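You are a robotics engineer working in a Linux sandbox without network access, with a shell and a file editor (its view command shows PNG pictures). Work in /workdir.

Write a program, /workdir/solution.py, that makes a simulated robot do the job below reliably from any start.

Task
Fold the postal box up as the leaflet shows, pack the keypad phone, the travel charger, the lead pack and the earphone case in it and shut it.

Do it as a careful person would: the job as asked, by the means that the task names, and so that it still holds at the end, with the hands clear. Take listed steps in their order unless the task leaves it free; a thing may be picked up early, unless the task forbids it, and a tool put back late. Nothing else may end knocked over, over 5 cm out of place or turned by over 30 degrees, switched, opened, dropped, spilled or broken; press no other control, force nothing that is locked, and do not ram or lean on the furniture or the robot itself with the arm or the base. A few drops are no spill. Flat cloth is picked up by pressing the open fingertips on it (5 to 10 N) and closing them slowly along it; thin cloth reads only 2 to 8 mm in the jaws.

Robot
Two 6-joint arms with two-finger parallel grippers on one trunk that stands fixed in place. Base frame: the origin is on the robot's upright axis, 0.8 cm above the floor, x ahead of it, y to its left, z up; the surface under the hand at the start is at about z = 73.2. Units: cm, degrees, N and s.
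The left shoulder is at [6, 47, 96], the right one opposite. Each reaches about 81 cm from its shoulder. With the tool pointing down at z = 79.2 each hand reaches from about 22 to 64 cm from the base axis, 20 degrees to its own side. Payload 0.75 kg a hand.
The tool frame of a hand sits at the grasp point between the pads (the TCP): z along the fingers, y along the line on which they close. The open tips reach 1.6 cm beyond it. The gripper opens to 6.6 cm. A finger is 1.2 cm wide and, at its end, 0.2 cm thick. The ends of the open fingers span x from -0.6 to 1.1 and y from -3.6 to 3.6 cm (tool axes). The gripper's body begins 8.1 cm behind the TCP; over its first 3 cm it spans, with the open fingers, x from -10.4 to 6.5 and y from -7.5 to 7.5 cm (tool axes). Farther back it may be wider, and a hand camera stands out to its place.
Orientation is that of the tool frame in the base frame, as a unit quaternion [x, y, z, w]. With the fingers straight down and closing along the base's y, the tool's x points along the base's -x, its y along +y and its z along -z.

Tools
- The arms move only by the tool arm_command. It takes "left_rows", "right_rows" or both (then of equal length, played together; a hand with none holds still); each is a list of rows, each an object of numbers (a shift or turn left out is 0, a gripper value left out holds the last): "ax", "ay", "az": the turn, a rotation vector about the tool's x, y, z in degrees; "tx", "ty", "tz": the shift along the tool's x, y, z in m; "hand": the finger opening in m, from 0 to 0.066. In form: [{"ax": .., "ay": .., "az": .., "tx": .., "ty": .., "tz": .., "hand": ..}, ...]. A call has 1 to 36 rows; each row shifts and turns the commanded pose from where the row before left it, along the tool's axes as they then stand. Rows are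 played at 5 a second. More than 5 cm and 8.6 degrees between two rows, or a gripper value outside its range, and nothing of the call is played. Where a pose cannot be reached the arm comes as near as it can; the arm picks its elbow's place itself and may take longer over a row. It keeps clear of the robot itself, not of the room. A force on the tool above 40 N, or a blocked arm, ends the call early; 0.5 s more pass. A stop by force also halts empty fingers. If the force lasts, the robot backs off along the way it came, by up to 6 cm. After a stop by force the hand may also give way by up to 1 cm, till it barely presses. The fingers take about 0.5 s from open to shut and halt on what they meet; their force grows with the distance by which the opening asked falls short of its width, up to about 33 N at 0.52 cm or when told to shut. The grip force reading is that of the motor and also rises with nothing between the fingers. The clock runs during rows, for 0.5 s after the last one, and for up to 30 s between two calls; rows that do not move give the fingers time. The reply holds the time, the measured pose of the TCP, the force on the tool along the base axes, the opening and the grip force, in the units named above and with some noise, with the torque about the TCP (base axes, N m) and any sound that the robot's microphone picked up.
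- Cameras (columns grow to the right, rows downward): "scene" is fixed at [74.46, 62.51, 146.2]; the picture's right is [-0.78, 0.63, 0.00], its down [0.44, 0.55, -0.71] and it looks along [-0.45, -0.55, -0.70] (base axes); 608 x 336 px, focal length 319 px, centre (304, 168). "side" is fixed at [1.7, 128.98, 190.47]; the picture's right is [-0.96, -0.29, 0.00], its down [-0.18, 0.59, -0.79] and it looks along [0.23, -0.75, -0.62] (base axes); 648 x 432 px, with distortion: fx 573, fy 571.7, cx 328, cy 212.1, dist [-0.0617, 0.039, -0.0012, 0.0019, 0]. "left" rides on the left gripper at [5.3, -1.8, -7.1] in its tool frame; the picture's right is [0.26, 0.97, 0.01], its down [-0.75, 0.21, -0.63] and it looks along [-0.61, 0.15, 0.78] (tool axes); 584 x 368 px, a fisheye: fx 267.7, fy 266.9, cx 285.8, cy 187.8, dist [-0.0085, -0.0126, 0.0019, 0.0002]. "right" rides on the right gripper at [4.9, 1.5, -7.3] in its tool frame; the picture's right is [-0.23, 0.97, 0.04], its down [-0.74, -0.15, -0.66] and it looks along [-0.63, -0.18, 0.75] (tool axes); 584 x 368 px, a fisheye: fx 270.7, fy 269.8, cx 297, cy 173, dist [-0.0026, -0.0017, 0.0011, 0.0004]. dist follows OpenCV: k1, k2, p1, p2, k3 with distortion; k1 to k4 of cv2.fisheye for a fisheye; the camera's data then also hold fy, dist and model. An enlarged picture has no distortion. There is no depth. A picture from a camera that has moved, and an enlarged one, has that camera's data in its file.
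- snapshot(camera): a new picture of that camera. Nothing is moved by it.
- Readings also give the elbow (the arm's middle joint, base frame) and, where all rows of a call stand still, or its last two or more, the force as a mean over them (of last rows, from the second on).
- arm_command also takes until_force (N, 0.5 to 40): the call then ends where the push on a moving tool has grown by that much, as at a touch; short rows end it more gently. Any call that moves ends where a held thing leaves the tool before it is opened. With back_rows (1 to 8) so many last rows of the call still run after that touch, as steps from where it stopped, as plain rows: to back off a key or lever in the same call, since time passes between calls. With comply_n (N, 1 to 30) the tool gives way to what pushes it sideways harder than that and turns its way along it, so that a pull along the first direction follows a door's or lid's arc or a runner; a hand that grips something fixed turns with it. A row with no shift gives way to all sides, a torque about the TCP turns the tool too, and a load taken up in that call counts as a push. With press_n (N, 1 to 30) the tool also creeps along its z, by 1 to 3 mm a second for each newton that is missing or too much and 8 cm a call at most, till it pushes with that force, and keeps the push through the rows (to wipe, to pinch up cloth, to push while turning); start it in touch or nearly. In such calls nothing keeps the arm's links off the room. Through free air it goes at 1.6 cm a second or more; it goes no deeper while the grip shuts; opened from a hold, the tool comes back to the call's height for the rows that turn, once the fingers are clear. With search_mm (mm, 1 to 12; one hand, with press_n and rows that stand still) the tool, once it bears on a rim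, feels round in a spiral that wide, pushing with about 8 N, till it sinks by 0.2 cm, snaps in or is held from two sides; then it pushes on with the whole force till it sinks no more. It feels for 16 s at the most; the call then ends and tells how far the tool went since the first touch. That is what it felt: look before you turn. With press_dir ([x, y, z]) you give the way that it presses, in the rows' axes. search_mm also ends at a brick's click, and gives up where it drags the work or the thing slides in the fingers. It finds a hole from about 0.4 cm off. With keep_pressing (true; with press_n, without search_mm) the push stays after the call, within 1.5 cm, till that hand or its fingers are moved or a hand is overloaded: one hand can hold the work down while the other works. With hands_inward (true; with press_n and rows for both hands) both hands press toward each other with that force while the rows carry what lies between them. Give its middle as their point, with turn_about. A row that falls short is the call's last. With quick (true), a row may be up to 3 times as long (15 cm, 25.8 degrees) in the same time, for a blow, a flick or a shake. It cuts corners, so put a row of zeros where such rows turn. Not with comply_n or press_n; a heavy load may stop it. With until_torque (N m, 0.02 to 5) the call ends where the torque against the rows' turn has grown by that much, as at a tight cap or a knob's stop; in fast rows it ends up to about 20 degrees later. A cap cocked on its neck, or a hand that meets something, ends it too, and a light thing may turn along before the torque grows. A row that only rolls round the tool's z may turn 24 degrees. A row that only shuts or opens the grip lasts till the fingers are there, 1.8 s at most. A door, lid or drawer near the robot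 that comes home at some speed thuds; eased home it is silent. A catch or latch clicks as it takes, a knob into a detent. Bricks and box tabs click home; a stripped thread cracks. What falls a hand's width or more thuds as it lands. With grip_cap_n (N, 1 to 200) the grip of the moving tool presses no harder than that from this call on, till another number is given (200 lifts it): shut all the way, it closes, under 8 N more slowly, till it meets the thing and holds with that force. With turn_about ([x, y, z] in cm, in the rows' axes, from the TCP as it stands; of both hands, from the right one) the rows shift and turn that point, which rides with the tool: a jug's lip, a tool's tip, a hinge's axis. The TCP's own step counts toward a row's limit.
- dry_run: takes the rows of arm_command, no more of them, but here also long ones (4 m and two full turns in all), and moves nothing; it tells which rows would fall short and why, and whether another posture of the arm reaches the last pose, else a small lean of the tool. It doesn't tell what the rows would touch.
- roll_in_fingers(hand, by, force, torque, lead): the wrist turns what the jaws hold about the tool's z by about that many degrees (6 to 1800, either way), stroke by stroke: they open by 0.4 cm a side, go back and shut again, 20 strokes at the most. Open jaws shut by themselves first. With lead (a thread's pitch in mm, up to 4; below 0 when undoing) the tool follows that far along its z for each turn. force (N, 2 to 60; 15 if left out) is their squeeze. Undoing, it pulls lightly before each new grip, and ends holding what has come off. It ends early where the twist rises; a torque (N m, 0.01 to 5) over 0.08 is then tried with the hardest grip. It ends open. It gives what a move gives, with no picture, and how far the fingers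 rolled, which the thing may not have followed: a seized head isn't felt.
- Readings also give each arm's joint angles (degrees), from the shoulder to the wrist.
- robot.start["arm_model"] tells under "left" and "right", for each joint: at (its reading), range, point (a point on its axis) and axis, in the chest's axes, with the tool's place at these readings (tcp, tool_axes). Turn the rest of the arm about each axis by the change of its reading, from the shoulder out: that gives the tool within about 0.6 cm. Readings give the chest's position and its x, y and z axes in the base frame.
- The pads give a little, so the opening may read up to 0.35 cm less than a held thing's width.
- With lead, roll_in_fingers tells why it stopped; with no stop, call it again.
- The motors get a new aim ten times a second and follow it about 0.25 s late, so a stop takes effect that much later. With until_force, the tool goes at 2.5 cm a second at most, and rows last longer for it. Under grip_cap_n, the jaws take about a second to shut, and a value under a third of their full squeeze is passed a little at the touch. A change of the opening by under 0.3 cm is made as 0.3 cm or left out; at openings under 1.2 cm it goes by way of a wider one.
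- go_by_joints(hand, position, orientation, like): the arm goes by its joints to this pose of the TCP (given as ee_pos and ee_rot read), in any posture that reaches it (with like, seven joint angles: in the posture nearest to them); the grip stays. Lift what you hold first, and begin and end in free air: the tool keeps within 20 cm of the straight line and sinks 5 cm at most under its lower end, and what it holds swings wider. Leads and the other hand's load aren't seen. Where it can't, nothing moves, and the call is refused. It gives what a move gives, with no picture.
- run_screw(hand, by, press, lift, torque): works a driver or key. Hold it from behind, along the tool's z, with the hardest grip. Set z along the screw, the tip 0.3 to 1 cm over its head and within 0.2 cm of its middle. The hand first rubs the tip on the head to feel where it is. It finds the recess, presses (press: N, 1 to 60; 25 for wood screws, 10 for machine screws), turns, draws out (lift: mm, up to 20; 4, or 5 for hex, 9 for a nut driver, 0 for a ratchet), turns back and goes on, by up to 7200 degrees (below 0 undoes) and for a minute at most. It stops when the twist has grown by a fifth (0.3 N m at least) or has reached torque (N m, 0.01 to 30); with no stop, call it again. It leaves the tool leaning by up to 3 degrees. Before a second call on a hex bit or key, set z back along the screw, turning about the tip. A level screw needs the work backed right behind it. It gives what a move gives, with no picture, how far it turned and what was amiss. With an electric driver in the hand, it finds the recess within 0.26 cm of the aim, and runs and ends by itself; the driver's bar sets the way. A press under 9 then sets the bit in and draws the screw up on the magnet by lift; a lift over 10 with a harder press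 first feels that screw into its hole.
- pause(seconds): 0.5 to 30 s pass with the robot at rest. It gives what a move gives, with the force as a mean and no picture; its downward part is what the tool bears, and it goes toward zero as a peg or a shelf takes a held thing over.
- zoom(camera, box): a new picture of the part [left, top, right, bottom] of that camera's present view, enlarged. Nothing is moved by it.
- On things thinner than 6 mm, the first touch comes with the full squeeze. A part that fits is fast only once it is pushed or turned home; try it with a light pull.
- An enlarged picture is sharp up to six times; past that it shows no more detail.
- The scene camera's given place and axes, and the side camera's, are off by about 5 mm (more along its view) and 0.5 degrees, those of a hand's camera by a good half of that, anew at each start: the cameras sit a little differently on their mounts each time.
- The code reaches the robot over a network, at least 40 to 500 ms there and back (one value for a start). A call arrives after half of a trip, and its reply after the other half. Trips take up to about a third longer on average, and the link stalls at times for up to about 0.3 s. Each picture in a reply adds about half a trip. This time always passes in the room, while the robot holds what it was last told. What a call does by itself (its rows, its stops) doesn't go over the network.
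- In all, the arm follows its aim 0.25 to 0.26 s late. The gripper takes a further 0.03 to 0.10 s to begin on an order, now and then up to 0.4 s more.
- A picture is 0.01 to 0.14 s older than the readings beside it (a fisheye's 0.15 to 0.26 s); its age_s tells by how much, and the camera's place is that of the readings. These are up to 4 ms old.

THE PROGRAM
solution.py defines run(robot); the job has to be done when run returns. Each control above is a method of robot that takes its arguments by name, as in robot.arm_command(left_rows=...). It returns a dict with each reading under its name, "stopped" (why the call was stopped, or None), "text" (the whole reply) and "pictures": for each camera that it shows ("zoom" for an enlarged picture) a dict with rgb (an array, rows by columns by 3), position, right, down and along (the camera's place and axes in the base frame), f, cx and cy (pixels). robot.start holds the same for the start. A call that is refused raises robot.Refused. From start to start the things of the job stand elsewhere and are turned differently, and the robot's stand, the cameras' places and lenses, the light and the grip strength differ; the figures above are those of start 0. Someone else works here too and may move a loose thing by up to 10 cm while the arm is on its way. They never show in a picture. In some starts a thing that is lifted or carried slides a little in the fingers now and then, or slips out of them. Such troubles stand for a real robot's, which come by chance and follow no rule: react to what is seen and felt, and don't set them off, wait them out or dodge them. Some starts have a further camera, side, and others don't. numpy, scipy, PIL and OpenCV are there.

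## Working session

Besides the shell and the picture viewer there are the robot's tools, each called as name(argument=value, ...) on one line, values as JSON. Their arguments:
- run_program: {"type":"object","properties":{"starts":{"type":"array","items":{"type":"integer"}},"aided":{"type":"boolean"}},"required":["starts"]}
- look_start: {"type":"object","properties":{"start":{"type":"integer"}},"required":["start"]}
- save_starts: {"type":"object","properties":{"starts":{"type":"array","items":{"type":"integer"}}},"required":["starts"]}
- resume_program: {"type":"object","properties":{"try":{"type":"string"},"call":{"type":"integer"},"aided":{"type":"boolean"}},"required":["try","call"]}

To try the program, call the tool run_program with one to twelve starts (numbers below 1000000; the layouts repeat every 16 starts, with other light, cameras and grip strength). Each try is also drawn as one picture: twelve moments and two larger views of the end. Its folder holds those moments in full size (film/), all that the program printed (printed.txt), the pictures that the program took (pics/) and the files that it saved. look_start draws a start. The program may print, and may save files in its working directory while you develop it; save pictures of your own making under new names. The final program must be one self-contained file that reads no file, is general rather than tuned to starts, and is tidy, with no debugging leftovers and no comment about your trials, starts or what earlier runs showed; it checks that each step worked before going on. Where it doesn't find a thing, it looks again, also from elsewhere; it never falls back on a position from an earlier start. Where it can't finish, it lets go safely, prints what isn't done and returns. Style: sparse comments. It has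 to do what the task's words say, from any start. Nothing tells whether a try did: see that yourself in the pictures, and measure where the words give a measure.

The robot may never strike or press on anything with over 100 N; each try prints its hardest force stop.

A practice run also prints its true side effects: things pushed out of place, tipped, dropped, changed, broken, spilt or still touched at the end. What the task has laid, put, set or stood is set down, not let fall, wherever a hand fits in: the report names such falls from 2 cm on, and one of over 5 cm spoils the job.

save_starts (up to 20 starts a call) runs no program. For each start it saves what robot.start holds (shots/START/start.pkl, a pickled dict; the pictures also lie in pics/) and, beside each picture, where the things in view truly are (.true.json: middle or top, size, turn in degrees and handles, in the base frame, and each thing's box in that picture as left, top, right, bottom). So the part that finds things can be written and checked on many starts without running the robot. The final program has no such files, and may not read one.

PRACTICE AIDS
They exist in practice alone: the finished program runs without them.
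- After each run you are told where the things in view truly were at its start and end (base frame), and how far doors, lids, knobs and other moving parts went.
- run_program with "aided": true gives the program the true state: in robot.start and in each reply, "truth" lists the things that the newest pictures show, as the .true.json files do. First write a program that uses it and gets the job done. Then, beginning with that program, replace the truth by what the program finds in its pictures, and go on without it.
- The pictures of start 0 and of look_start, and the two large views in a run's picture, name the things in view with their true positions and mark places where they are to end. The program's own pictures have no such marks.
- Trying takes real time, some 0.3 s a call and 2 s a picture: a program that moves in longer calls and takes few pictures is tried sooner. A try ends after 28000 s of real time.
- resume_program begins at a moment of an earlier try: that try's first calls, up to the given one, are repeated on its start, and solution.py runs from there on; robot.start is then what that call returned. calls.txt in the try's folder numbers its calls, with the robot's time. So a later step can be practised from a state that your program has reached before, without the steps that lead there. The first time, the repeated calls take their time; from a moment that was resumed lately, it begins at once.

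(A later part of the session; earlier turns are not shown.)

View /tmp/e1.png

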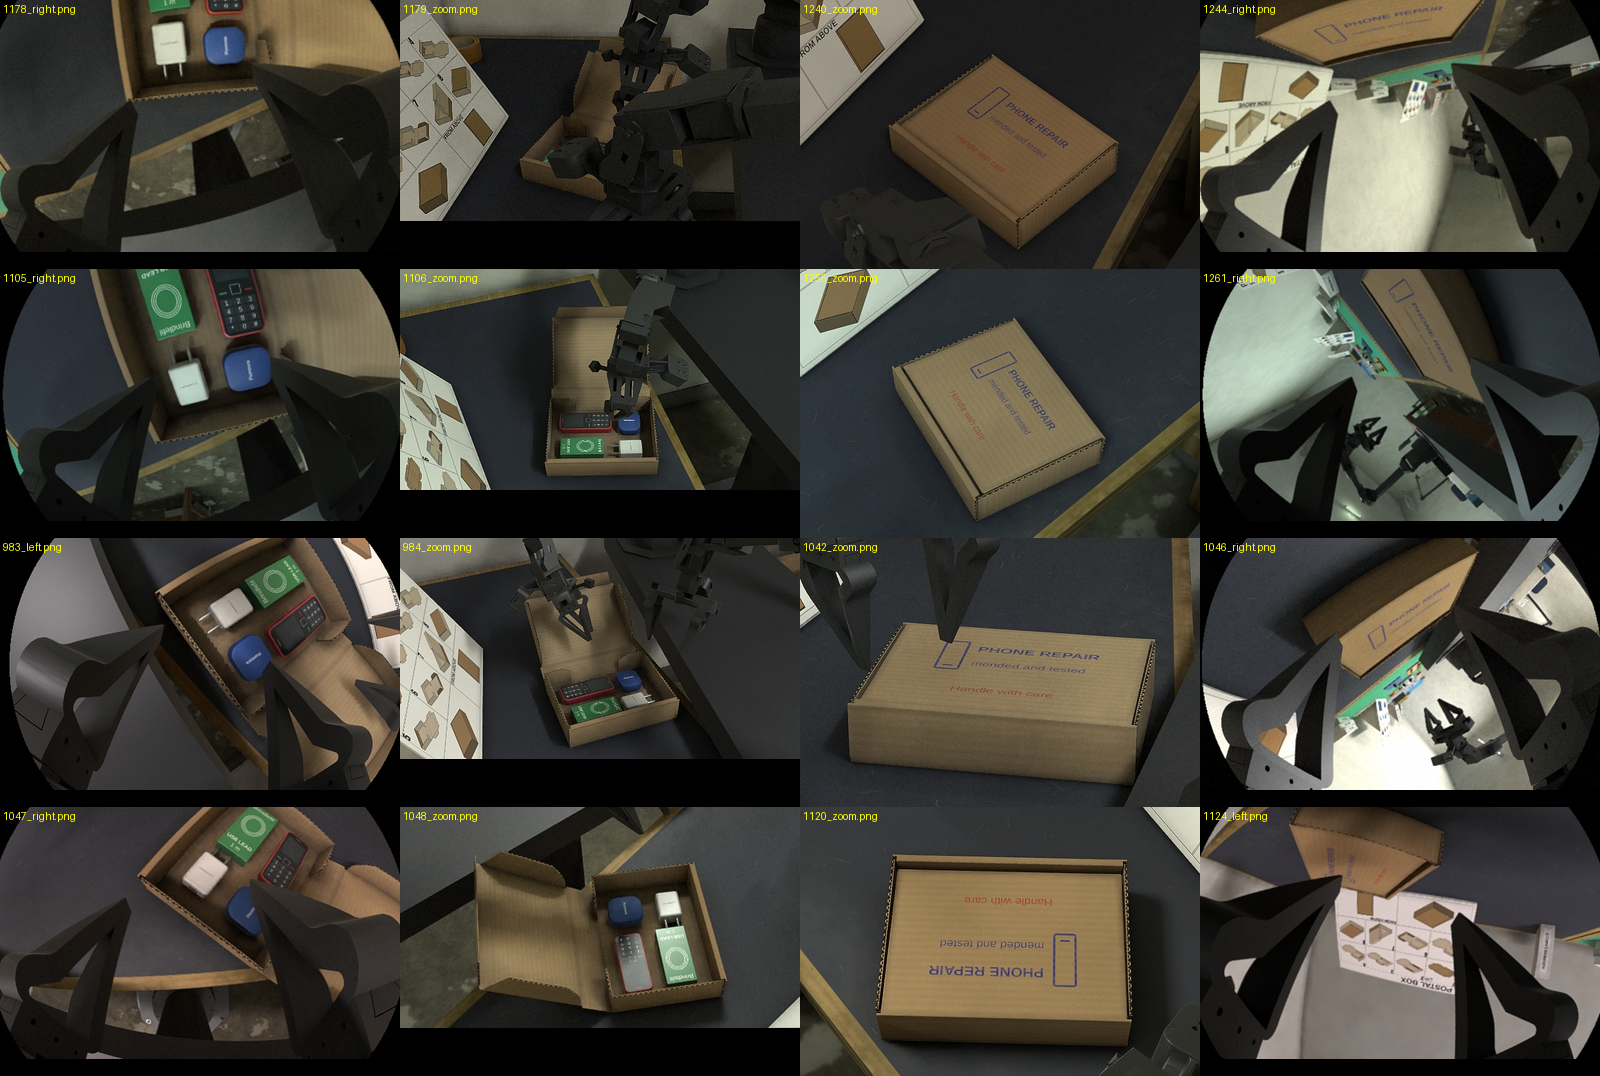

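View /tmp/e2.png

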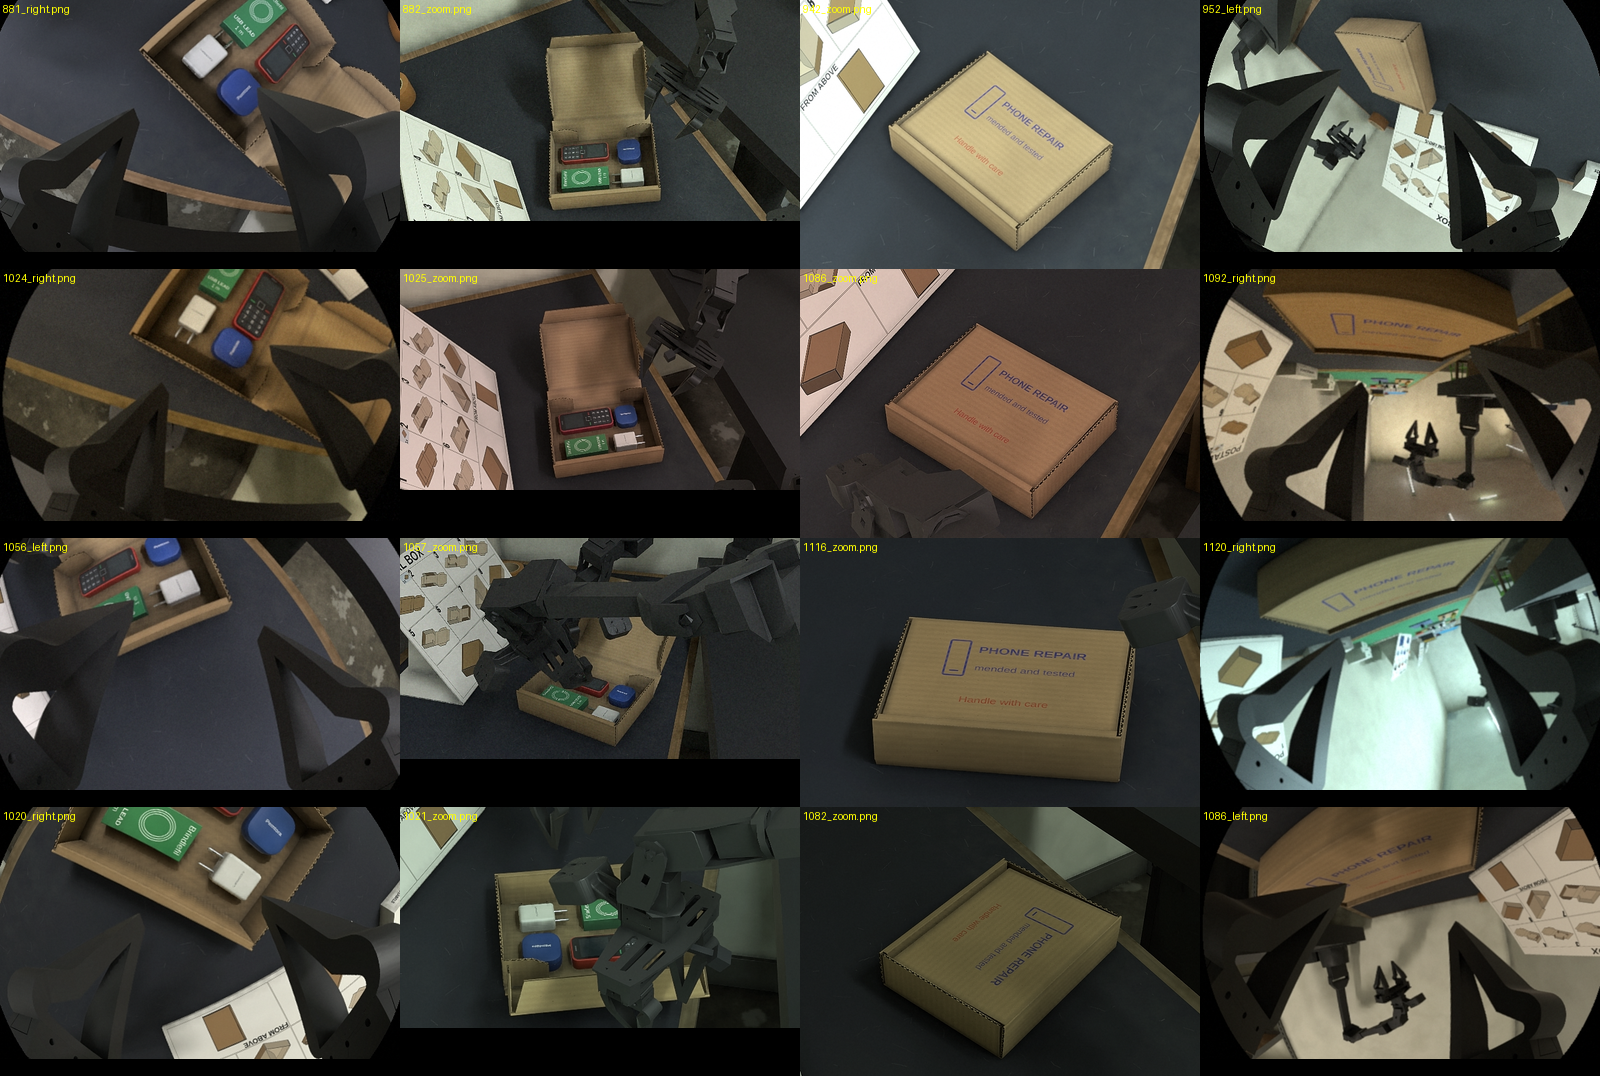

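View /tmp/e3.png

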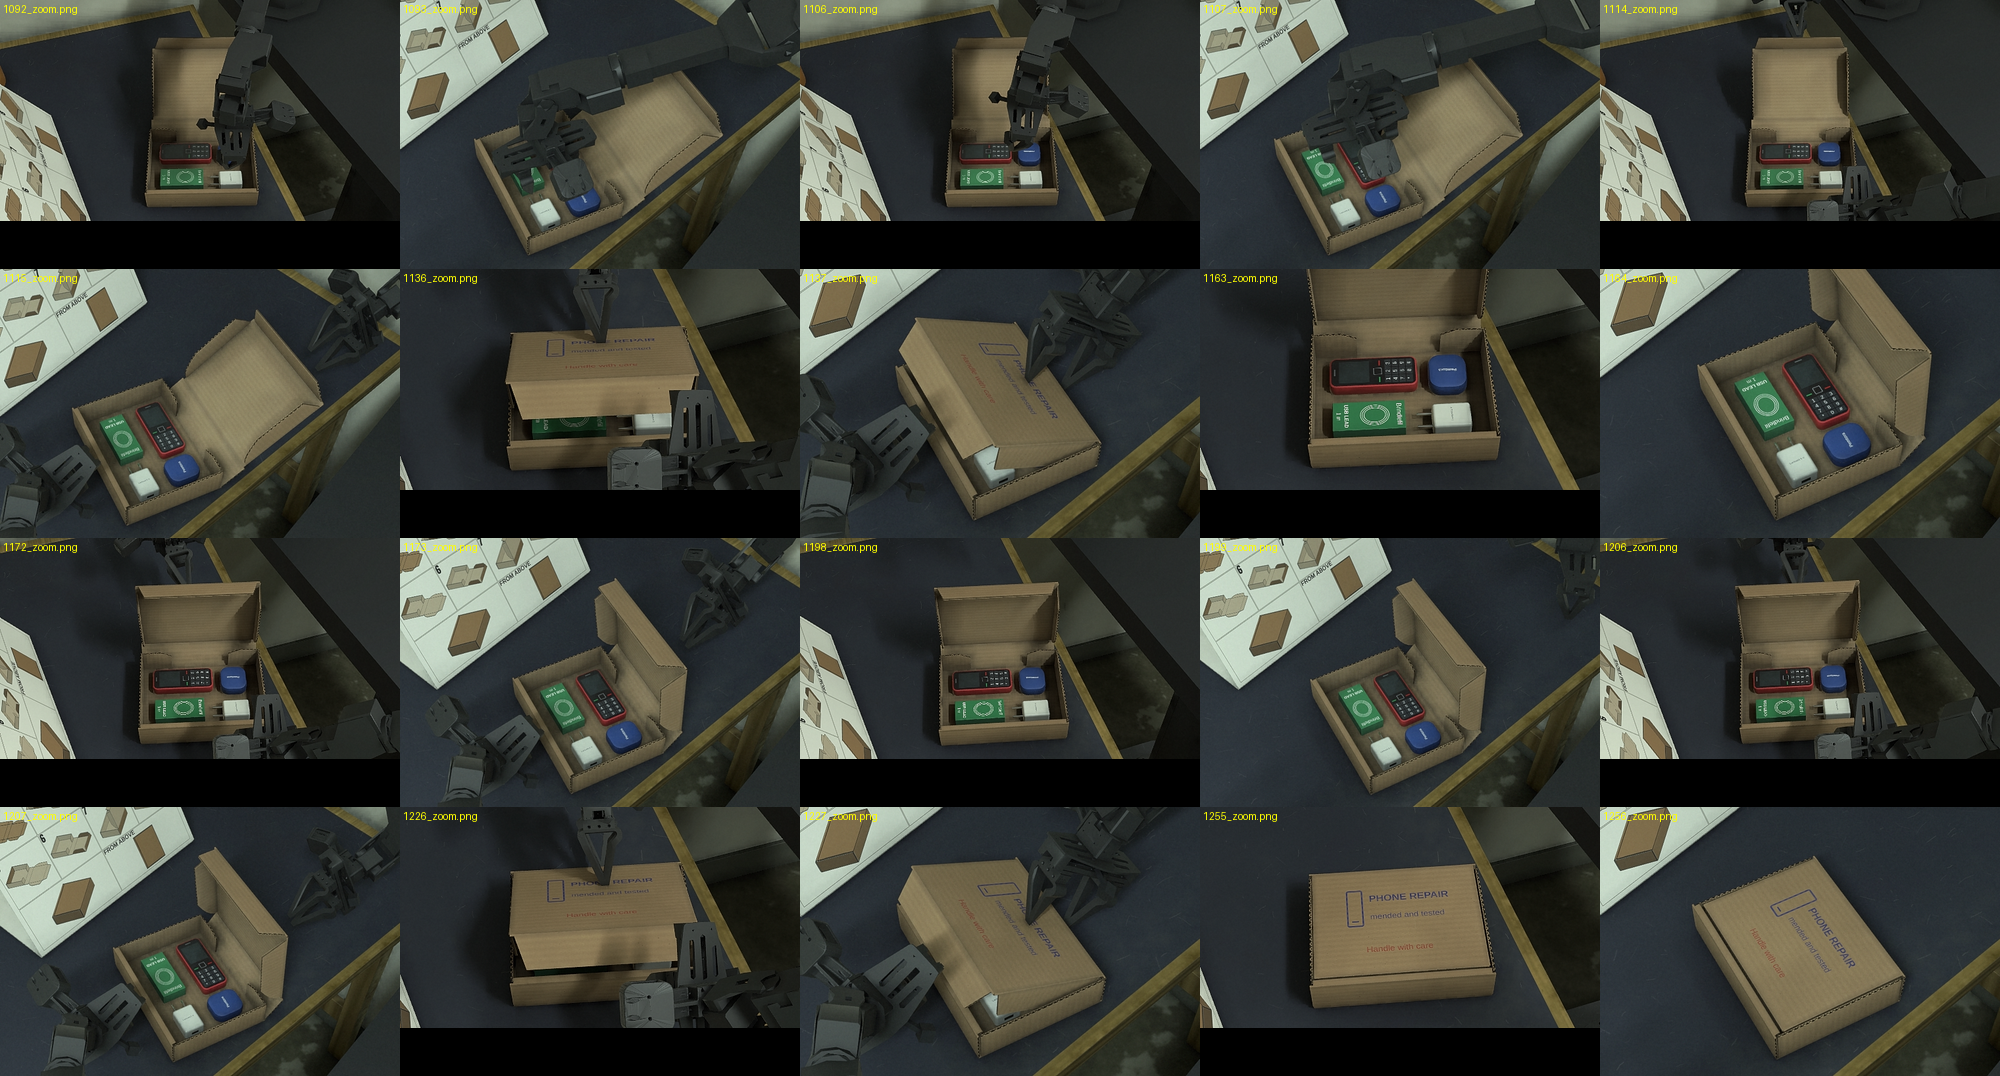

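run_program(starts=[25615,320000,416001,512002,608003,704004,800006,896007])

```text
start 25615: the program ran to its end; ended at 1631 s after 1059 calls; force stops 0; side effects: none; picture: runs/109_start25615/film.png
truly, at the start (base frame, cm): postal box middle [41.8, 1.7, 73.6], turned -175.0 degrees; keypad phone middle [50.8, -39.0, 74.3], turned 10.0 degrees; postal box inside top [41.8, 1.6, 73.8], turned -175.0 degrees; travel charger middle [63.0, -38.6, 74.5], turned -13.0 degrees; lead pack middle [32.0, 31.6, 74.4], turned 36.0 degrees; earphone case middle [43.0, 35.3, 74.5], turned 10.0 degrees; postal box right lid wing middle [31.1, -21.3, 73.6], turned to 0.0 degrees (shut 90.0, open 0.0); postal box right back ear middle [29.2, -10.5, 73.6], turned to 0.0 degrees (shut 90.0, open 0.0); postal box right front ear middle [27.2, 11.8, 73.6], turned to -0.0 degrees (shut 90.0, open 0.0); postal box lid middle [43.7, -19.9, 73.6], turned to 0.0 degrees (shut 90.0, open 0.0); postal box back wall middle [42.7, -9.3, 73.6], turned to -0.0 degrees (shut 90.0, open 0.0); postal box right side middle [28.2, 0.6, 73.6], turned to 0.0 degrees (shut 90.0, open 0.0); postal box front wall middle [40.8, 12.8, 73.6], turned to -0.0 degrees (shut 90.0, open 0.0); postal box wall top middle [40.6, 15.6, 73.6], turned to -0.0 degrees (shut 90.0, open 0.0); postal box inner wall middle [40.3, 18.3, 73.6], turned to -0.0 degrees (shut 90.0, open 0.0); postal box lid flap middle [44.6, -30.0, 73.6], turned to 0.0 degrees (shut 90.0, open 0.0)
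truly, at the end (base frame, cm): postal box middle [43.9, 1.4, 73.6], turned 179.0 degrees; keypad phone middle [47.7, -2.9, 74.6], turned -91.0 degrees; postal box inside top [43.9, 1.3, 73.8], turned 179.0 degrees; lead pack middle [48.3, 4.3, 74.7], turned -91.0 degrees; earphone case middle [37.8, -2.2, 74.8], turned 179.0 degrees; postal box wall top middle [44.0, 9.8, 78.6], turned to 81.3 degrees (shut 90.0, open 0.0); postal box front wall middle [44.0, 10.1, 76.1], turned to 89.5 degrees (shut 90.0, open 0.0); postal box inner wall middle [44.0, 9.4, 76.2], turned to 97.8 degrees (shut 90.0, open 0.0); postal box right back ear middle [35.4, -6.8, 76.1], turned to 89.5 degrees (shut 90.0, open 0.0); postal box lid flap middle [44.0, 9.0, 75.9], turned to 86.2 degrees (shut 90.0, open 0.0); postal box back wall middle [43.8, -7.3, 76.1], turned to 88.6 degrees (shut 90.0, open 0.0); postal box right side middle [32.7, 1.6, 76.1], turned to 89.5 degrees (shut 90.0, open 0.0); postal box right lid wing middle [33.1, 1.2, 76.3], turned to 87.9 degrees (shut 90.0, open 0.0); postal box left back ear middle [52.2, -7.0, 76.1], turned to 89.5 degrees (shut 90.0, open 0.0); postal box lid middle [43.9, 0.8, 78.2], turned to 93.7 degrees (shut 90.0, open 0.0)
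truly, parts that move: postal box right lid wing turns from 90 (shut) to 0 (open) degrees: 0 at the start, 0 to 166.8 on the way, 87.9 at the end; postal box right back ear turns from 90 (shut) to 0 (open) degrees: 0 at the start, -78.3 to 172 on the way, 89.5 at the end; postal box right front ear turns from 90 (shut) to 0 (open) degrees: -0 at the start, -78.4 to 170.8 on the way, 89.6 at the end; postal box lid turns from 90 (shut) to 0 (open) degrees: 0 at the start, -0.3 to 93.7 on the way, 93.7 at the end; postal box back wall turns from 90 (shut) to 0 (open) degrees: -0 at the start, -0.5 to 90.6 on the way, 88.6 at the end; postal box right side turns from 90 (shut) to 0 (open) degrees: 0 at the start, 0 to 161 on the way, 89.5 at the end; postal box front wall turns from 90 (shut) to 0 (open) degrees: -0 at the start, -0 to 90.7 on the way, 89.5 at the end; postal box wall top turns from 90 (shut) to 0 (open) degrees: -0 at the start, -1.6 to 97.3 on the way, 81.3 at the end

start 320000: the program ran to its end; ended at 2044 s after 1223 calls; force stops 1, the hardest at 40 N; side effects: none; picture: runs/109_start320000/film.png
truly, at the start (base frame, cm): postal box middle [42.2, -13.6, 73.3], turned -3.0 degrees; keypad phone middle [62.6, 30.7, 74.0], turned 178.0 degrees; postal box inside top [42.3, -13.4, 73.5], turned -3.0 degrees; travel charger middle [32.8, 31.3, 74.2], turned -72.0 degrees; lead pack middle [48.9, -38.0, 74.2], turned -176.0 degrees; earphone case middle [39.4, -38.6, 74.2], turned 81.0 degrees; postal box inner wall middle [41.3, -30.2, 73.3], turned to -0.0 degrees (shut 90.0, open 0.0); postal box wall top middle [41.5, -27.5, 73.3], turned to -0.0 degrees (shut 90.0, open 0.0); postal box front wall middle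 [41.6, -24.7, 73.3], turned to -0.0 degrees (shut 90.0, open 0.0); postal box right front ear middle [55.2, -25.6, 73.3], turned to -0.0 degrees (shut 90.0, open 0.0); postal box left lid wing middle [30.9, 9.1, 73.3], turned to 0.0 degrees (shut 90.0, open 0.0); postal box lid middle [43.5, 8.1, 73.3], turned to 0.0 degrees (shut 90.0, open 0.0); postal box left back ear middle [29.3, -1.8, 73.3], turned to 0.0 degrees (shut 90.0, open 0.0); postal box back wall middle [42.9, -2.5, 73.3], turned to -0.0 degrees (shut 90.0, open 0.0); postal box left front ear middle [28.0, -24.1, 73.3], turned to -0.0 degrees (shut 90.0, open 0.0); postal box lid flap middle [44.1, 18.2, 73.3], turned to 0.0 degrees (shut 90.0, open 0.0)
truly, at the end (base frame, cm): postal box middle [39.9, -4.2, 73.3], turned -180.0 degrees; keypad phone middle [43.9, -8.6, 74.3], turned -89.0 degrees; travel charger middle [34.3, -0.9, 74.5], turned 90.0 degrees; lead pack middle [44.5, -1.4, 74.5], turned 91.0 degrees; earphone case middle [34.5, -7.7, 74.5], turned 1.0 degrees; postal box right back ear middle [31.5, -12.5, 75.8], turned to 90.5 degrees (shut 90.0, open 0.0); postal box back wall middle [40.0, -12.9, 75.8], turned to 88.4 degrees (shut 90.0, open 0.0); postal box left back ear middle [48.4, -12.5, 75.8], turned to 89.5 degrees (shut 90.0, open 0.0); postal box lid middle [39.9, -4.8, 77.9], turned to 93.9 degrees (shut 90.0, open 0.0); postal box wall top middle [39.9, 4.2, 78.3], turned to 79.5 degrees (shut 90.0, open 0.0); postal box right lid wing middle [29.3, -4.6, 76.0], turned to 90.4 degrees (shut 90.0, open 0.0); postal box right side middle [28.8, -4.2, 75.8], turned to 89.6 degrees (shut 90.0, open 0.0); postal box front wall middle [39.9, 4.5, 75.8], turned to 89.5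 degrees (shut 90.0, open 0.0); postal box inner wall middle [39.9, 3.8, 75.9], turned to 99.5 degrees (shut 90.0, open 0.0); postal box lid flap middle [39.9, 3.4, 75.5], turned to 86.1 degrees (shut 90.0, open 0.0); postal box left lid wing middle [50.5, -4.5, 76.0], turned to 94.7 degrees (shut 90.0, open 0.0)
truly, parts that move: postal box inner wall turns from 90 (shut) to 0 (open) degrees: -0 at the start, -0.2 to 112.4 on the way, 99.5 at the end; postal box wall top turns from 90 (shut) to 0 (open) degrees: -0 at the start, -0 to 97.9 on the way, 79.5 at the end; postal box front wall turns from 90 (shut) to 0 (open) degrees: -0 at the start, -0.1 to 90.9 on the way, 89.5 at the end; postal box right front ear turns from 90 (shut) to 0 (open) degrees: -0 at the start, -78.4 to 166.2 on the way, 89.6 at the end; postal box left lid wing turns from 90 (shut) to 0 (open) degrees: 0 at the start, 0 to 170.7 on the way, 94.7 at the end; postal box lid turns from 90 (shut) to 0 (open) degrees: 0 at the start, -0.5 to 93.9 on the way, 93.9 at the end; postal box left back ear turns from 90 (shut) to 0 (open) degrees: 0 at the start, -76.3 to 172 on the way, 89.5 at the end; postal box back wall turns from 90 (shut) to 0 (open) degrees: -0 at the start, -0.9 to 91.4 on the way, 88.4 at the end
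trying again: the wing- does not come up
trying again: stopped in row 8 (right hand): the force on the tool passed its limit at 40 N (the readings are from after the stop); the commanded pose is now the measured one

start 416001: the program ran to its end; ended at 1502 s after 965 calls; force stops 0; side effects: none; picture: runs/109_start416001/film.png
truly, at the start (base frame, cm): postal box middle [44.1, -1.0, 75.1], turned -172.0 degrees; keypad phone middle [52.5, -42.3, 75.7], turned -91.0 degrees; postal box inside top [44.2, -1.2, 75.2], turned -172.0 degrees; travel charger middle [38.2, 28.1, 76.0], turned 116.0 degrees; lead pack middle [28.1, 26.5, 75.9], turned -83.0 degrees; earphone case middle [67.6, -35.5, 75.9], turned -66.0 degrees; postal box right back ear middle [32.2, -13.8, 75.1], turned to 0.0 degrees (shut 90.0, open 0.0); postal box right lid wing middle [34.6, -24.5, 75.1], turned to 0.0 degrees (shut 90.0, open 0.0); postal box right front ear middle [29.2, 8.3, 75.1], turned to -0.0 degrees (shut 90.0, open 0.0); postal box right side middle [30.7, -2.8, 75.1], turned to 0.0 degrees (shut 90.0, open 0.0); postal box back wall middle [45.6, -12.0, 75.1], turned to -0.0 degrees (shut 90.0, open 0.0); postal box lid middle [47.1, -22.5, 75.1], turned to 0.0 degrees (shut 90.0, open 0.0); postal box front wall middle [42.7, 10.0, 75.1], turned to -0.0 degrees (shut 90.0, open 0.0); postal box wall top middle [42.3, 12.8, 75.1], turned to -0.0 degrees (shut 90.0, open 0.0); postal box inner wall middle [41.9, 15.5, 75.1], turned to -0.0 degrees (shut 90.0, open 0.0); postal box lid flap middle [48.4, -32.6, 75.1], turned to 0.0 degrees (shut 90.0, open 0.0)
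truly, at the end (base frame, cm): postal box middle [44.4, 7.2, 75.1], turned -179.0 degrees; keypad phone middle [48.5, 3.0, 76.0], turned 91.0 degrees; postal box inside top [44.4, 7.1, 75.2], turned -179.0 degrees; travel charger middle [39.1, 10.5, 76.3], turned -90.0 degrees; lead pack middle [48.4, 10.1, 76.2], turned 91.0 degrees; earphone case middle [38.7, 3.4, 76.2], turned 1.0 degrees; postal box wall top middle [44.2, 15.6, 80.1], turned to 80.4 degrees (shut 90.0, open 0.0); postal box front wall middle [44.2, 15.9, 77.6], turned to 89.5 degrees (shut 90.0, open 0.0); postal box inner wall middle [44.2, 15.2, 77.7], turned to 98.6 degrees (shut 90.0, open 0.0); postal box lid flap middle [44.3, 14.8, 77.3], turned to 85.8 degrees (shut 90.0, open 0.0); postal box right side middle [33.3, 6.9, 77.6], turned to 89.6 degrees (shut 90.0, open 0.0); postal box right lid wing middle [33.7, 6.6, 77.7], turned to 89.0 degrees (shut 90.0, open 0.0); postal box lid middle [44.5, 6.6, 79.7], turned to 94.1 degrees (shut 90.0, open 0.0); postal box right back ear middle [36.2, -1.3, 77.6], turned to 89.5 degrees (shut 90.0, open 0.0); postal box back wall middle [44.6, -1.5, 77.6], turned to 88.2 degrees (shut 90.0, open 0.0); postal box left lid wing middle [55.1, 7.1, 77.7], turned to 90.4 degrees (shut 90.0, open 0.0)
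truly, parts that move: postal box right back ear turns from 90 (shut) to 0 (open) degrees: 0 at the start, -78.5 to 168.1 on the way, 89.5 at the end; postal box right lid wing turns from 90 (shut) to 0 (open) degrees: 0 at the start, 0 to 168.9 on the way, 89 at the end; postal box right front ear turns from 90 (shut) to 0 (open) degrees: -0 at the start, -78.5 to 169.7 on the way, 89.6 at the end; postal box right side turns from 90 (shut) to 0 (open) degrees: 0 at the start, 0 to 161 on the way, 89.6 at the end; postal box back wall turns from 90 (shut) to 0 (open) degrees: -0 at the start, -0.1 to 90.5 on the way, 88.2 at the end; postal box lid turns from 90 (shut) to 0 (open) degrees: 0 at the start, -0.3 to 94.1 on the way, 94.1 at the end; postal box front wall turns from 90 (shut) to 0 (open) degrees: -0 at the start, -0 to 90.7 on the way, 89.5 at the end; postal box wall top turns from 90 (shut) to 0 (open) degrees: -0 at the start, -0 to 98 on the way, 80.4 at the end

start 512002: the program ran to its end; ended at 2140 s after 1207 calls; force stops 1, the hardest at 40 N; side effects: none; picture: runs/109_start512002/film.png
truly, at the start (base frame, cm): postal box middle [38.7, -1.3, 74.0], turned 140.0 degrees; keypad phone middle [38.5, 40.2, 74.7], turned -29.0 degrees; postal box inside top [38.6, -1.5, 74.1], turned 140.0 degrees; travel charger middle [25.7, 26.3, 74.9], turned -51.0 degrees; lead pack middle [52.4, -27.7, 74.8], turned -64.0 degrees; earphone case middle [60.1, -41.7, 74.9], turned 87.0 degrees; postal box left back ear middle [42.0, -18.5, 74.0], turned to 0.0 degrees (shut 90.0, open 0.0); postal box back wall middle [31.5, -9.8, 74.0], turned to -0.0 degrees (shut 90.0, open 0.0); postal box right front ear middle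 [35.5, 16.0, 74.0], turned to -0.0 degrees (shut 90.0, open 0.0); postal box left lid wing middle [34.2, -26.3, 74.0], turned to 0.0 degrees (shut 90.0, open 0.0); postal box right side middle [28.3, 7.4, 74.0], turned to 0.0 degrees (shut 90.0, open 0.0); postal box left side middle [49.1, -10.1, 74.0], turned to 0.0 degrees (shut 90.0, open 0.0); postal box lid middle [24.7, -18.0, 74.0], turned to -0.0 degrees (shut 90.0, open 0.0); postal box front wall middle [45.9, 7.2, 74.0], turned to -0.0 degrees (shut 90.0, open 0.0); postal box wall top middle [47.7, 9.3, 74.0], turned to -0.0 degrees (shut 90.0, open 0.0); postal box inner wall middle [49.4, 11.4, 74.0], turned to -0.0 degrees (shut 90.0, open 0.0)
truly, at the end (base frame, cm): postal box middle [38.4, -3.0, 74.0], turned -178.0 degrees; keypad phone middle [42.8, -7.2, 75.0], turned 92.0 degrees; travel charger middle [33.9, 0.3, 75.2], turned -88.0 degrees; lead pack middle [43.2, 0.0, 75.1], turned 92.0 degrees; earphone case middle [32.7, -6.7, 75.2], turned -179.0 degrees; postal box right back ear middle [30.2, -11.6, 76.5], turned to 89.4 degrees (shut 90.0, open 0.0); postal box back wall middle [38.7, -11.7, 76.5], turned to 87.5 degrees (shut 90.0, open 0.0); postal box left back ear middle [47.0, -11.0, 76.4], turned to 89.6 degrees (shut 90.0, open 0.0); postal box wall top middle [38.1, 5.4, 79.0], turned to 79.2 degrees (shut 90.0, open 0.0); postal box front wall middle [38.1, 5.7, 76.5], turned to 89.5 degrees (shut 90.0, open 0.0); postal box right front ear middle [29.9, 5.1, 76.5], turned to 89.6 degrees (shut 90.0, open 0.0); postal box inner wall middle [38.1, 5.0, 76.6], turned to 99.8 degrees (shut 90.0, open 0.0); postal box lid middle [38.4, -3.7, 78.7], turned to 93.5 degrees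 (shut 90.0, open 0.0); postal box lid flap middle [38.1, 4.5, 76.6], turned to 86.3 degrees (shut 90.0, open 0.0); postal box right lid wing middle [27.8, -3.7, 76.8], turned to 92.6 degrees (shut 90.0, open 0.0); postal box right side middle [27.2, -3.4, 76.5], turned to 89.6 degrees (shut 90.0, open 0.0)
truly, parts that move: postal box left back ear turns from 90 (shut) to 0 (open) degrees: 0 at the start, -78.9 to 166.2 on the way, 89.6 at the end; postal box back wall turns from 90 (shut) to 0 (open) degrees: -0 at the start, -0.2 to 90.7 on the way, 87.5 at the end; postal box right front ear turns from 90 (shut) to 0 (open) degrees: -0 at the start, -78 to 171.6 on the way, 89.6 at the end; postal box left lid wing turns from 90 (shut) to 0 (open) degrees: 0 at the start, 0 to 166.6 on the way, 88.8 at the end; postal box right side turns from 90 (shut) to 0 (open) degrees: 0 at the start, 0 to 160.8 on the way, 89.6 at the end; postal box left side turns from 90 (shut) to 0 (open) degrees: 0 at the start, 0 to 161.5 on the way, 90 at the end; postal box lid turns from 90 (shut) to 0 (open) degrees: -0 at the start, -0.3 to 93.5 on the way, 93.5 at the end; postal box front wall turns from 90 (shut) to 0 (open) degrees: -0 at the start, -0 to 91.1 on the way, 89.5 at the end
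trying again: stopped in row 9 (right hand): the force on the tool passed its limit at 40 N (the readings are from after the stop); the commanded pose is now the measured one

start 608003: the program ran to its end; ended at 1821 s after 1196 calls; force stops 0; side effects: none; picture: runs/109_start608003/film.png
truly, at the start (base frame, cm): postal box middle [38.6, 10.2, 75.1], turned -179.0 degrees; keypad phone middle [59.2, 43.2, 75.8], turned -23.0 degrees; postal box inside top [38.6, 10.0, 75.2], turned -179.0 degrees; travel charger middle [59.5, -24.5, 76.0], turned -156.0 degrees; lead pack middle [44.8, 36.4, 75.9], turned 133.0 degrees; earphone case middle [61.3, -39.0, 75.9], turned 76.0 degrees; postal box lid middle [38.9, -11.5, 75.1], turned to 0.0 degrees (shut 90.0, open 0.0); postal box right lid wing middle [26.3, -12.0, 75.1], turned to 0.0 degrees (shut 90.0, open 0.0); postal box back wall middle [38.8, -0.9, 75.1], turned to -0.0 degrees (shut 90.0, open 0.0); postal box right back ear middle [25.2, -1.0, 75.1], turned to 0.0 degrees (shut 90.0, open 0.0); postal box lid flap middle [39.0, -21.7, 75.1], turned to 0.0 degrees (shut 90.0, open 0.0); postal box front wall middle [38.5, 21.3, 75.1], turned to -0.0 degrees (shut 90.0, open 0.0); postal box wall top middle [38.5, 24.1, 75.1], turned to -0.0 degrees (shut 90.0, open 0.0); postal box inner wall middle [38.4, 26.9, 75.1], turned to -0.0 degrees (shut 90.0, open 0.0); postal box right front ear middle [24.9, 21.3, 75.1], turned to -0.0 degrees (shut 90.0, open 0.0); postal box left lid wing middle [51.5, -11.7, 75.1], turned to 0.0 degrees (shut 90.0, open 0.0)
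truly, at the end (base frame, cm): postal box middle [43.8, 3.2, 75.1], turned -2.0 degrees; keypad phone middle [40.7, 7.4, 76.1], turned -91.0 degrees; postal box inside top [43.8, 3.3, 75.2], turned -2.0 degrees; travel charger middle [49.0, -0.5, 76.3], turned 88.0 degrees; lead pack middle [39.3, 0.0, 76.2], turned -91.0 degrees; earphone case middle [49.8, 6.3, 76.2], turned -3.0 degrees; postal box lid flap middle [44.4, 22.9, 94.1], turned to 48.0 degrees (shut 90.0, open 0.0); postal box left lid wing middle [33.6, 18.6, 86.2], turned to 90.1 degrees (shut 90.0, open 0.0); postal box lid middle [44.3, 19.7, 85.0], turned to 27.4 degrees (shut 90.0, open 0.0); postal box left back ear middle [35.6, 11.8, 77.6], turned to 89.6 degrees (shut 90.0, open 0.0); postal box right lid wing middle [55.1, 17.9, 86.2], turned to 87.9 degrees (shut 90.0, open 0.0); postal box back wall middle [44.2, 13.8, 76.5], turned to 34.1 degrees (shut 90.0, open 0.0); postal box left front ear middle [35.3, -4.9, 77.6], turned to 89.6 degrees (shut 90.0, open 0.0); postal box right back ear middle [52.5, 11.4, 77.5], turned to 86.2 degrees (shut 90.0, open 0.0); postal box left side middle [32.6, 3.5, 77.5], turned to 89.1 degrees (shut 90.0, open 0.0); postal box wall top middle [43.6, -5.2, 80.0], turned to 79.7 degrees (shut 90.0, open 0.0)
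truly, parts that move: postal box lid turns from 90 (shut) to 0 (open) degrees: 0 at the start, -0.4 to 67.3 on the way, 27.4 at the end; postal box right lid wing turns from 90 (shut) to 0 (open) degrees: 0 at the start, 0 to 170.5 on the way, 87.9 at the end; postal box back wall turns from 90 (shut) to 0 (open) degrees: -0 at the start, -0.8 to 90.5 on the way, 34.1 at the end; postal box right back ear turns from 90 (shut) to 0 (open) degrees: 0 at the start, -78.9 to 168.3 on the way, 86.2 at the end; postal box lid flap turns from 90 (shut) to 0 (open) degrees: 0 at the start, 0 to 121.1 on the way, 48 at the end; postal box front wall turns from 90 (shut) to 0 (open) degrees: -0 at the start, -0 to 91 on the way, 89.5 at the end; postal box wall top turns from 90 (shut) to 0 (open) degrees: -0 at the start, -0.4 to 97.9 on the way, 79.7 at the end; postal box inner wall turns from 90 (shut) to 0 (open) degrees: -0 at the start, -0.4 to 111 on the way, 99.3 at the end
trying again: the wing+ does not come up
trying again: the box has moved
trying again: the box has moved

start 704004: the program ran to its end; ended at 1999 s after 1278 calls; force stops 2, the hardest at 40 N; side effects: none; picture: runs/109_start704004/film.png
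truly, at the start (base frame, cm): postal box middle [31.4, -5.3, 74.6], turned 155.0 degrees; keypad phone middle [34.4, 35.5, 75.2], turned 55.0 degrees; postal box inside top [31.3, -5.4, 74.7], turned 155.0 degrees; travel charger middle [45.7, -45.8, 75.5], turned 134.0 degrees; lead pack middle [48.8, -36.0, 75.5], turned 154.0 degrees; earphone case middle [48.8, 23.0, 75.5], turned -8.0 degrees; postal box left back ear middle [39.0, -21.0, 74.6], turned to 0.0 degrees (shut 90.0, open 0.0); postal box inner wall middle [38.4, 9.8, 74.6], turned to -0.0 degrees (shut 90.0, open 0.0); postal box wall top middle [37.2, 7.4, 74.6], turned to -0.0 degrees (shut 90.0, open 0.0); postal box front wall middle [36.1, 4.8, 74.6], turned to -0.0 degrees (shut 90.0, open 0.0); postal box right front ear middle [23.8, 10.7, 74.6], turned to -0.0 degrees (shut 90.0, open 0.0); postal box left lid wing middle [33.5, -30.6, 74.6], turned to 0.0 degrees (shut 90.0, open 0.0); postal box left side middle [43.7, -11.0, 74.6], turned to 0.0 degrees (shut 90.0, open 0.0); postal box back wall middle [26.7, -15.3, 74.6], turned to -0.0 degrees (shut 90.0, open 0.0); postal box right side middle [19.0, 0.5, 74.6], turned to 0.0 degrees (shut 90.0, open 0.0); postal box lid middle [22.2, -25.0, 74.6], turned to -0.0 degrees (shut 90.0, open 0.0)
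truly, at the end (base frame, cm): postal box middle [33.2, 2.2, 74.6], turned 166.0 degrees; keypad phone middle [36.1, -3.1, 75.5], turned 76.0 degrees; travel charger middle [29.1, 6.4, 75.8], turned -104.0 degrees; lead pack middle [38.1, 3.7, 75.8], turned 76.0 degrees; earphone case middle [26.6, -0.2, 75.8], turned -15.0 degrees; postal box wall top middle [35.2, 10.3, 79.5], turned to 79.6 degrees (shut 90.0, open 0.0); postal box front wall middle [35.3, 10.6, 77.0], turned to 89.5 degrees (shut 90.0, open 0.0); postal box inner wall middle [35.1, 9.9, 77.2], turned to 99.4 degrees (shut 90.0, open 0.0); postal box lid flap middle [35.0, 9.5, 77.2], turned to 86.4 degrees (shut 90.0, open 0.0); postal box left back ear middle [39.4, -7.9, 77.0], turned to 89.5 degrees (shut 90.0, open 0.0); postal box back wall middle [31.1, -6.3, 77.0], turned to 87.5 degrees (shut 90.0, open 0.0); postal box right side middle [22.4, 4.8, 77.0], turned to 89.5 degrees (shut 90.0, open 0.0); postal box right lid wing middle [23.0, 4.3, 77.4], turned to 96.5 degrees (shut 90.0, open 0.0); postal box right back ear middle [23.1, -3.9, 77.0], turned to 89.4 degrees (shut 90.0, open 0.0); postal box lid middle [33.1, 1.5, 79.3], turned to 93.3 degrees (shut 90.0, open 0.0); label carton middle [66.5, 41.8, 76.6], turned -129.0 degrees
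truly, parts that move: postal box left back ear turns from 90 (shut) to 0 (open) degrees: 0 at the start, -78.9 to 168.5 on the way, 89.5 at the end; postal box inner wall turns from 90 (shut) to 0 (open) degrees: -0 at the start, -0 to 111.1 on the way, 99.4 at the end; postal box wall top turns from 90 (shut) to 0 (open) degrees: -0 at the start, -0 to 98.6 on the way, 79.6 at the end; postal box front wall turns from 90 (shut) to 0 (open) degrees: -0 at the start, -0 to 90.9 on the way, 89.5 at the end; postal box right front ear turns from 90 (shut) to 0 (open) degrees: -0 at the start, -62.6 to 172 on the way, 89.6 at the end; postal box left lid wing turns from 90 (shut) to 0 (open) degrees: 0 at the start, 0 to 169.1 on the way, 90.1 at the end; postal box left side turns from 90 (shut) to 0 (open) degrees: 0 at the start, 0 to 161.5 on the way, 90.6 at the end; postal box back wall turns from 90 (shut) to 0 (open) degrees: -0 at the start, -0.5 to 90.5 on the way, 87.5 at the end
trying again: stopped in row 2 (right hand): the force on the tool passed its limit at 40 N (the readings are from after the stop); the commanded pose is now the measured one
trying again: stopped in row 3 (right hand): the force on the tool passed its limit at 40 N (the readings are from after the stop) (hand on the other arm); the commanded pose is now the measured one

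start 800006: the program ran to its end; ended at 1524 s after 992 calls; force stops 0; side effects: none; picture: runs/109_start800006/film.png
truly, at the start (base frame, cm): postal box middle [42.6, 4.8, 75.0], turned -170.0 degrees; keypad phone middle [28.9, 32.0, 75.7], turned 128.0 degrees; postal box inside top [42.6, 4.6, 75.1], turned -170.0 degrees; travel charger middle [50.0, 32.9, 75.8], turned 174.0 degrees; lead pack middle [46.4, -41.3, 75.8], turned -123.0 degrees; earphone case middle [38.7, -36.0, 75.8], turned -59.0 degrees; postal box wall top middle [40.2, 18.5, 75.0], turned to -0.0 degrees (shut 90.0, open 0.0); postal box inner wall middle [39.7, 21.2, 75.0], turned to -0.0 degrees (shut 90.0, open 0.0); postal box front wall middle [40.7, 15.7, 75.0], turned to -0.0 degrees (shut 90.0, open 0.0); postal box right front ear middle [27.2, 13.6, 75.0], turned to -0.0 degrees (shut 90.0, open 0.0); postal box right back ear middle [31.0, -8.4, 75.0], turned to 0.0 degrees (shut 90.0, open 0.0); postal box right lid wing middle [33.9, -19.1, 75.0], turned to 0.0 degrees (shut 90.0, open 0.0); postal box left front ear middle [54.1, 18.2, 75.0], turned to -0.0 degrees (shut 90.0, open 0.0); postal box right side middle [29.1, 2.5, 75.0], turned to 0.0 degrees (shut 90.0, open 0.0); postal box lid middle [46.2, -16.6, 75.0], turned to 0.0 degrees (shut 90.0, open 0.0); postal box back wall middle [44.4, -6.2, 75.0], turned to -0.0 degrees (shut 90.0, open 0.0)
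truly, at the end (base frame, cm): postal box middle [40.5, -5.2, 75.0], turned 178.0 degrees; keypad phone middle [43.7, -9.4, 76.0], turned 88.0 degrees; postal box inside top [40.5, -5.4, 75.1], turned 178.0 degrees; travel charger middle [35.5, -1.8, 76.1], turned -92.0 degrees; lead pack middle [45.1, -2.7, 76.1], turned 88.0 degrees; earphone case middle [34.6, -8.7, 76.1], turned -2.0 degrees; postal box right back ear middle [31.8, -13.3, 77.4], turned to 89.4 degrees (shut 90.0, open 0.0); postal box back wall middle [40.2, -14.0, 77.4], turned to 87.9 degrees (shut 90.0, open 0.0); postal box left back ear middle [48.6, -13.8, 77.4], turned to 89.5 degrees (shut 90.0, open 0.0); postal box lid middle [40.5, -5.9, 79.5], turned to 94.4 degrees (shut 90.0, open 0.0); postal box right lid wing middle [29.8, -5.4, 77.6], turned to 89.7 degrees (shut 90.0, open 0.0); postal box right side middle [29.3, -4.9, 77.4], turned to 89.6 degrees (shut 90.0, open 0.0); postal box wall top middle [40.7, 3.1, 79.9], turned to 79.9 degrees (shut 90.0, open 0.0); postal box front wall middle [40.7, 3.5, 77.4], turned to 89.5 degrees (shut 90.0, open 0.0); postal box inner wall middle [40.7, 2.7, 77.6], turned to 99.1 degrees (shut 90.0, open 0.0); postal box lid flap middle [40.7, 2.3, 77.2], turned to 85.4 degrees (shut 90.0, open 0.0)
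truly, parts that move: postal box wall top turns from 90 (shut) to 0 (open) degrees: -0 at the start, -0.5 to 98.4 on the way, 79.9 at the end; postal box inner wall turns from 90 (shut) to 0 (open) degrees: -0 at the start, -0.3 to 111 on the way, 99.1 at the end; postal box front wall turns from 90 (shut) to 0 (open) degrees: -0 at the start, -0 to 90.9 on the way, 89.5 at the end; postal box right front ear turns from 90 (shut) to 0 (open) degrees: -0 at the start, -77.6 to 169.8 on the way, 89.6 at the end; postal box right back ear turns from 90 (shut) to 0 (open) degrees: 0 at the start, -77.5 to 170.3 on the way, 89.4 at the end; postal box right lid wing turns from 90 (shut) to 0 (open) degrees: 0 at the start, 0 to 167.7 on the way, 89.7 at the end; postal box left front ear turns from 90 (shut) to 0 (open) degrees: -0 at the start, -78.9 to 168.1 on the way, 89.6 at the end; postal box right side turns from 90 (shut) to 0 (open) degrees: 0 at the start, 0 to 160.7 on the way, 89.6 at the end

start 896007: the program ran to its end; ended at 1837 s after 1270 calls; force stops 0; side effects: none; picture: runs/109_start896007/film.png
truly, at the start (base frame, cm): postal box middle [40.8, -4.3, 74.8], turned 177.0 degrees; keypad phone middle [38.4, 22.9, 75.4], turned -122.0 degrees; postal box inside top [40.8, -4.5, 74.9], turned 177.0 degrees; travel charger middle [61.0, 7.6, 75.7], turned 135.0 degrees; lead pack middle [33.0, -45.4, 75.6], turned -12.0 degrees; earphone case middle [49.0, -43.4, 75.6], turned 149.0 degrees; postal box lid middle [39.5, -26.0, 74.8], turned to 0.0 degrees (shut 90.0, open 0.0); postal box back wall middle [40.2, -15.4, 74.8], turned to -0.0 degrees (shut 90.0, open 0.0); postal box lid flap middle [39.0, -36.2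, 74.8], turned to 0.0 degrees (shut 90.0, open 0.0); postal box left lid wing middle [52.1, -27.1, 74.8], turned to 0.0 degrees (shut 90.0, open 0.0); postal box right lid wing middle [26.9, -25.6, 74.8], turned to 0.0 degrees (shut 90.0, open 0.0); postal box left back ear middle [53.7, -16.2, 74.8], turned to 0.0 degrees (shut 90.0, open 0.0); postal box right front ear middle [27.8, 7.7, 74.8], turned to -0.0 degrees (shut 90.0, open 0.0); postal box right back ear middle [26.6, -14.6, 74.8], turned to 0.0 degrees (shut 90.0, open 0.0); postal box right side middle [27.2, -3.6, 74.8], turned to 0.0 degrees (shut 90.0, open 0.0); postal box front wall middle [41.4, 6.8, 74.8], turned to -0.0 degrees (shut 90.0, open 0.0)
truly, at the end (base frame, cm): postal box middle [45.2, -8.9, 74.8], turned 168.0 degrees; keypad phone middle [47.7, -14.0, 75.7], turned 78.0 degrees; postal box inside top [45.2, -9.1, 74.9], turned 168.0 degrees; travel charger middle [41.1, -4.4, 76.0], turned 78.0 degrees; lead pack middle [49.6, -7.4, 75.9], turned 77.0 degrees; earphone case middle [38.7, -11.4, 75.9], turned 167.0 degrees; postal box right back ear middle [35.2, -15.3, 77.2], turned to 89.8 degrees (shut 90.0, open 0.0); postal box back wall middle [43.3, -17.5, 77.2], turned to 87.9 degrees (shut 90.0, open 0.0); postal box left back ear middle [51.6, -18.9, 77.2], turned to 89.5 degrees (shut 90.0, open 0.0); postal box lid middle [45.1, -9.6, 79.3], turned to 94.4 degrees (shut 90.0, open 0.0); postal box right lid wing middle [34.8, -7.1, 77.4], turned to 94.4 degrees (shut 90.0, open 0.0); postal box right side middle [34.3, -6.5, 77.2], turned to 89.6 degrees (shut 90.0, open 0.0); postal box left lid wing middle [55.6, -11.6, 77.4], turned to 89.6 degrees (shut 90.0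, open 0.0); postal box left side middle [56.1, -11.3, 77.2], turned to 90.4 degrees (shut 90.0, open 0.0); postal box wall top middle [47.0, -0.8, 79.7], turned to 80.0 degrees (shut 90.0, open 0.0); postal box lid flap middle [46.8, -1.6, 77.0], turned to 85.4 degrees (shut 90.0, open 0.0)
truly, parts that move: postal box lid turns from 90 (shut) to 0 (open) degrees: 0 at the start, -0.4 to 94.4 on the way, 94.4 at the end; postal box back wall turns from 90 (shut) to 0 (open) degrees: -0 at the start, -0.2 to 90.6 on the way, 87.9 at the end; postal box lid flap turns from 90 (shut) to 0 (open) degrees: 0 at the start, 0 to 128.3 on the way, 85.4 at the end; postal box left lid wing turns from 90 (shut) to 0 (open) degrees: 0 at the start, 0 to 172 on the way, 89.6 at the end; postal box right lid wing turns from 90 (shut) to 0 (open) degrees: 0 at the start, 0 to 172 on the way, 94.4 at the end; postal box left back ear turns from 90 (shut) to 0 (open) degrees: 0 at the start, -78.9 to 170.7 on the way, 89.5 at the end; postal box right front ear turns from 90 (shut) to 0 (open) degrees: -0 at the start, -78 to 169.5 on the way, 89.6 at the end; postal box right back ear turns from 90 (shut) to 0 (open) degrees: 0 at the start, -78 to 172 on the way, 89.8 at the end
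trying again: the travel charger has moved
trying again: the travel charger has moved
trying again: the fingers do not get round the travel charger
```

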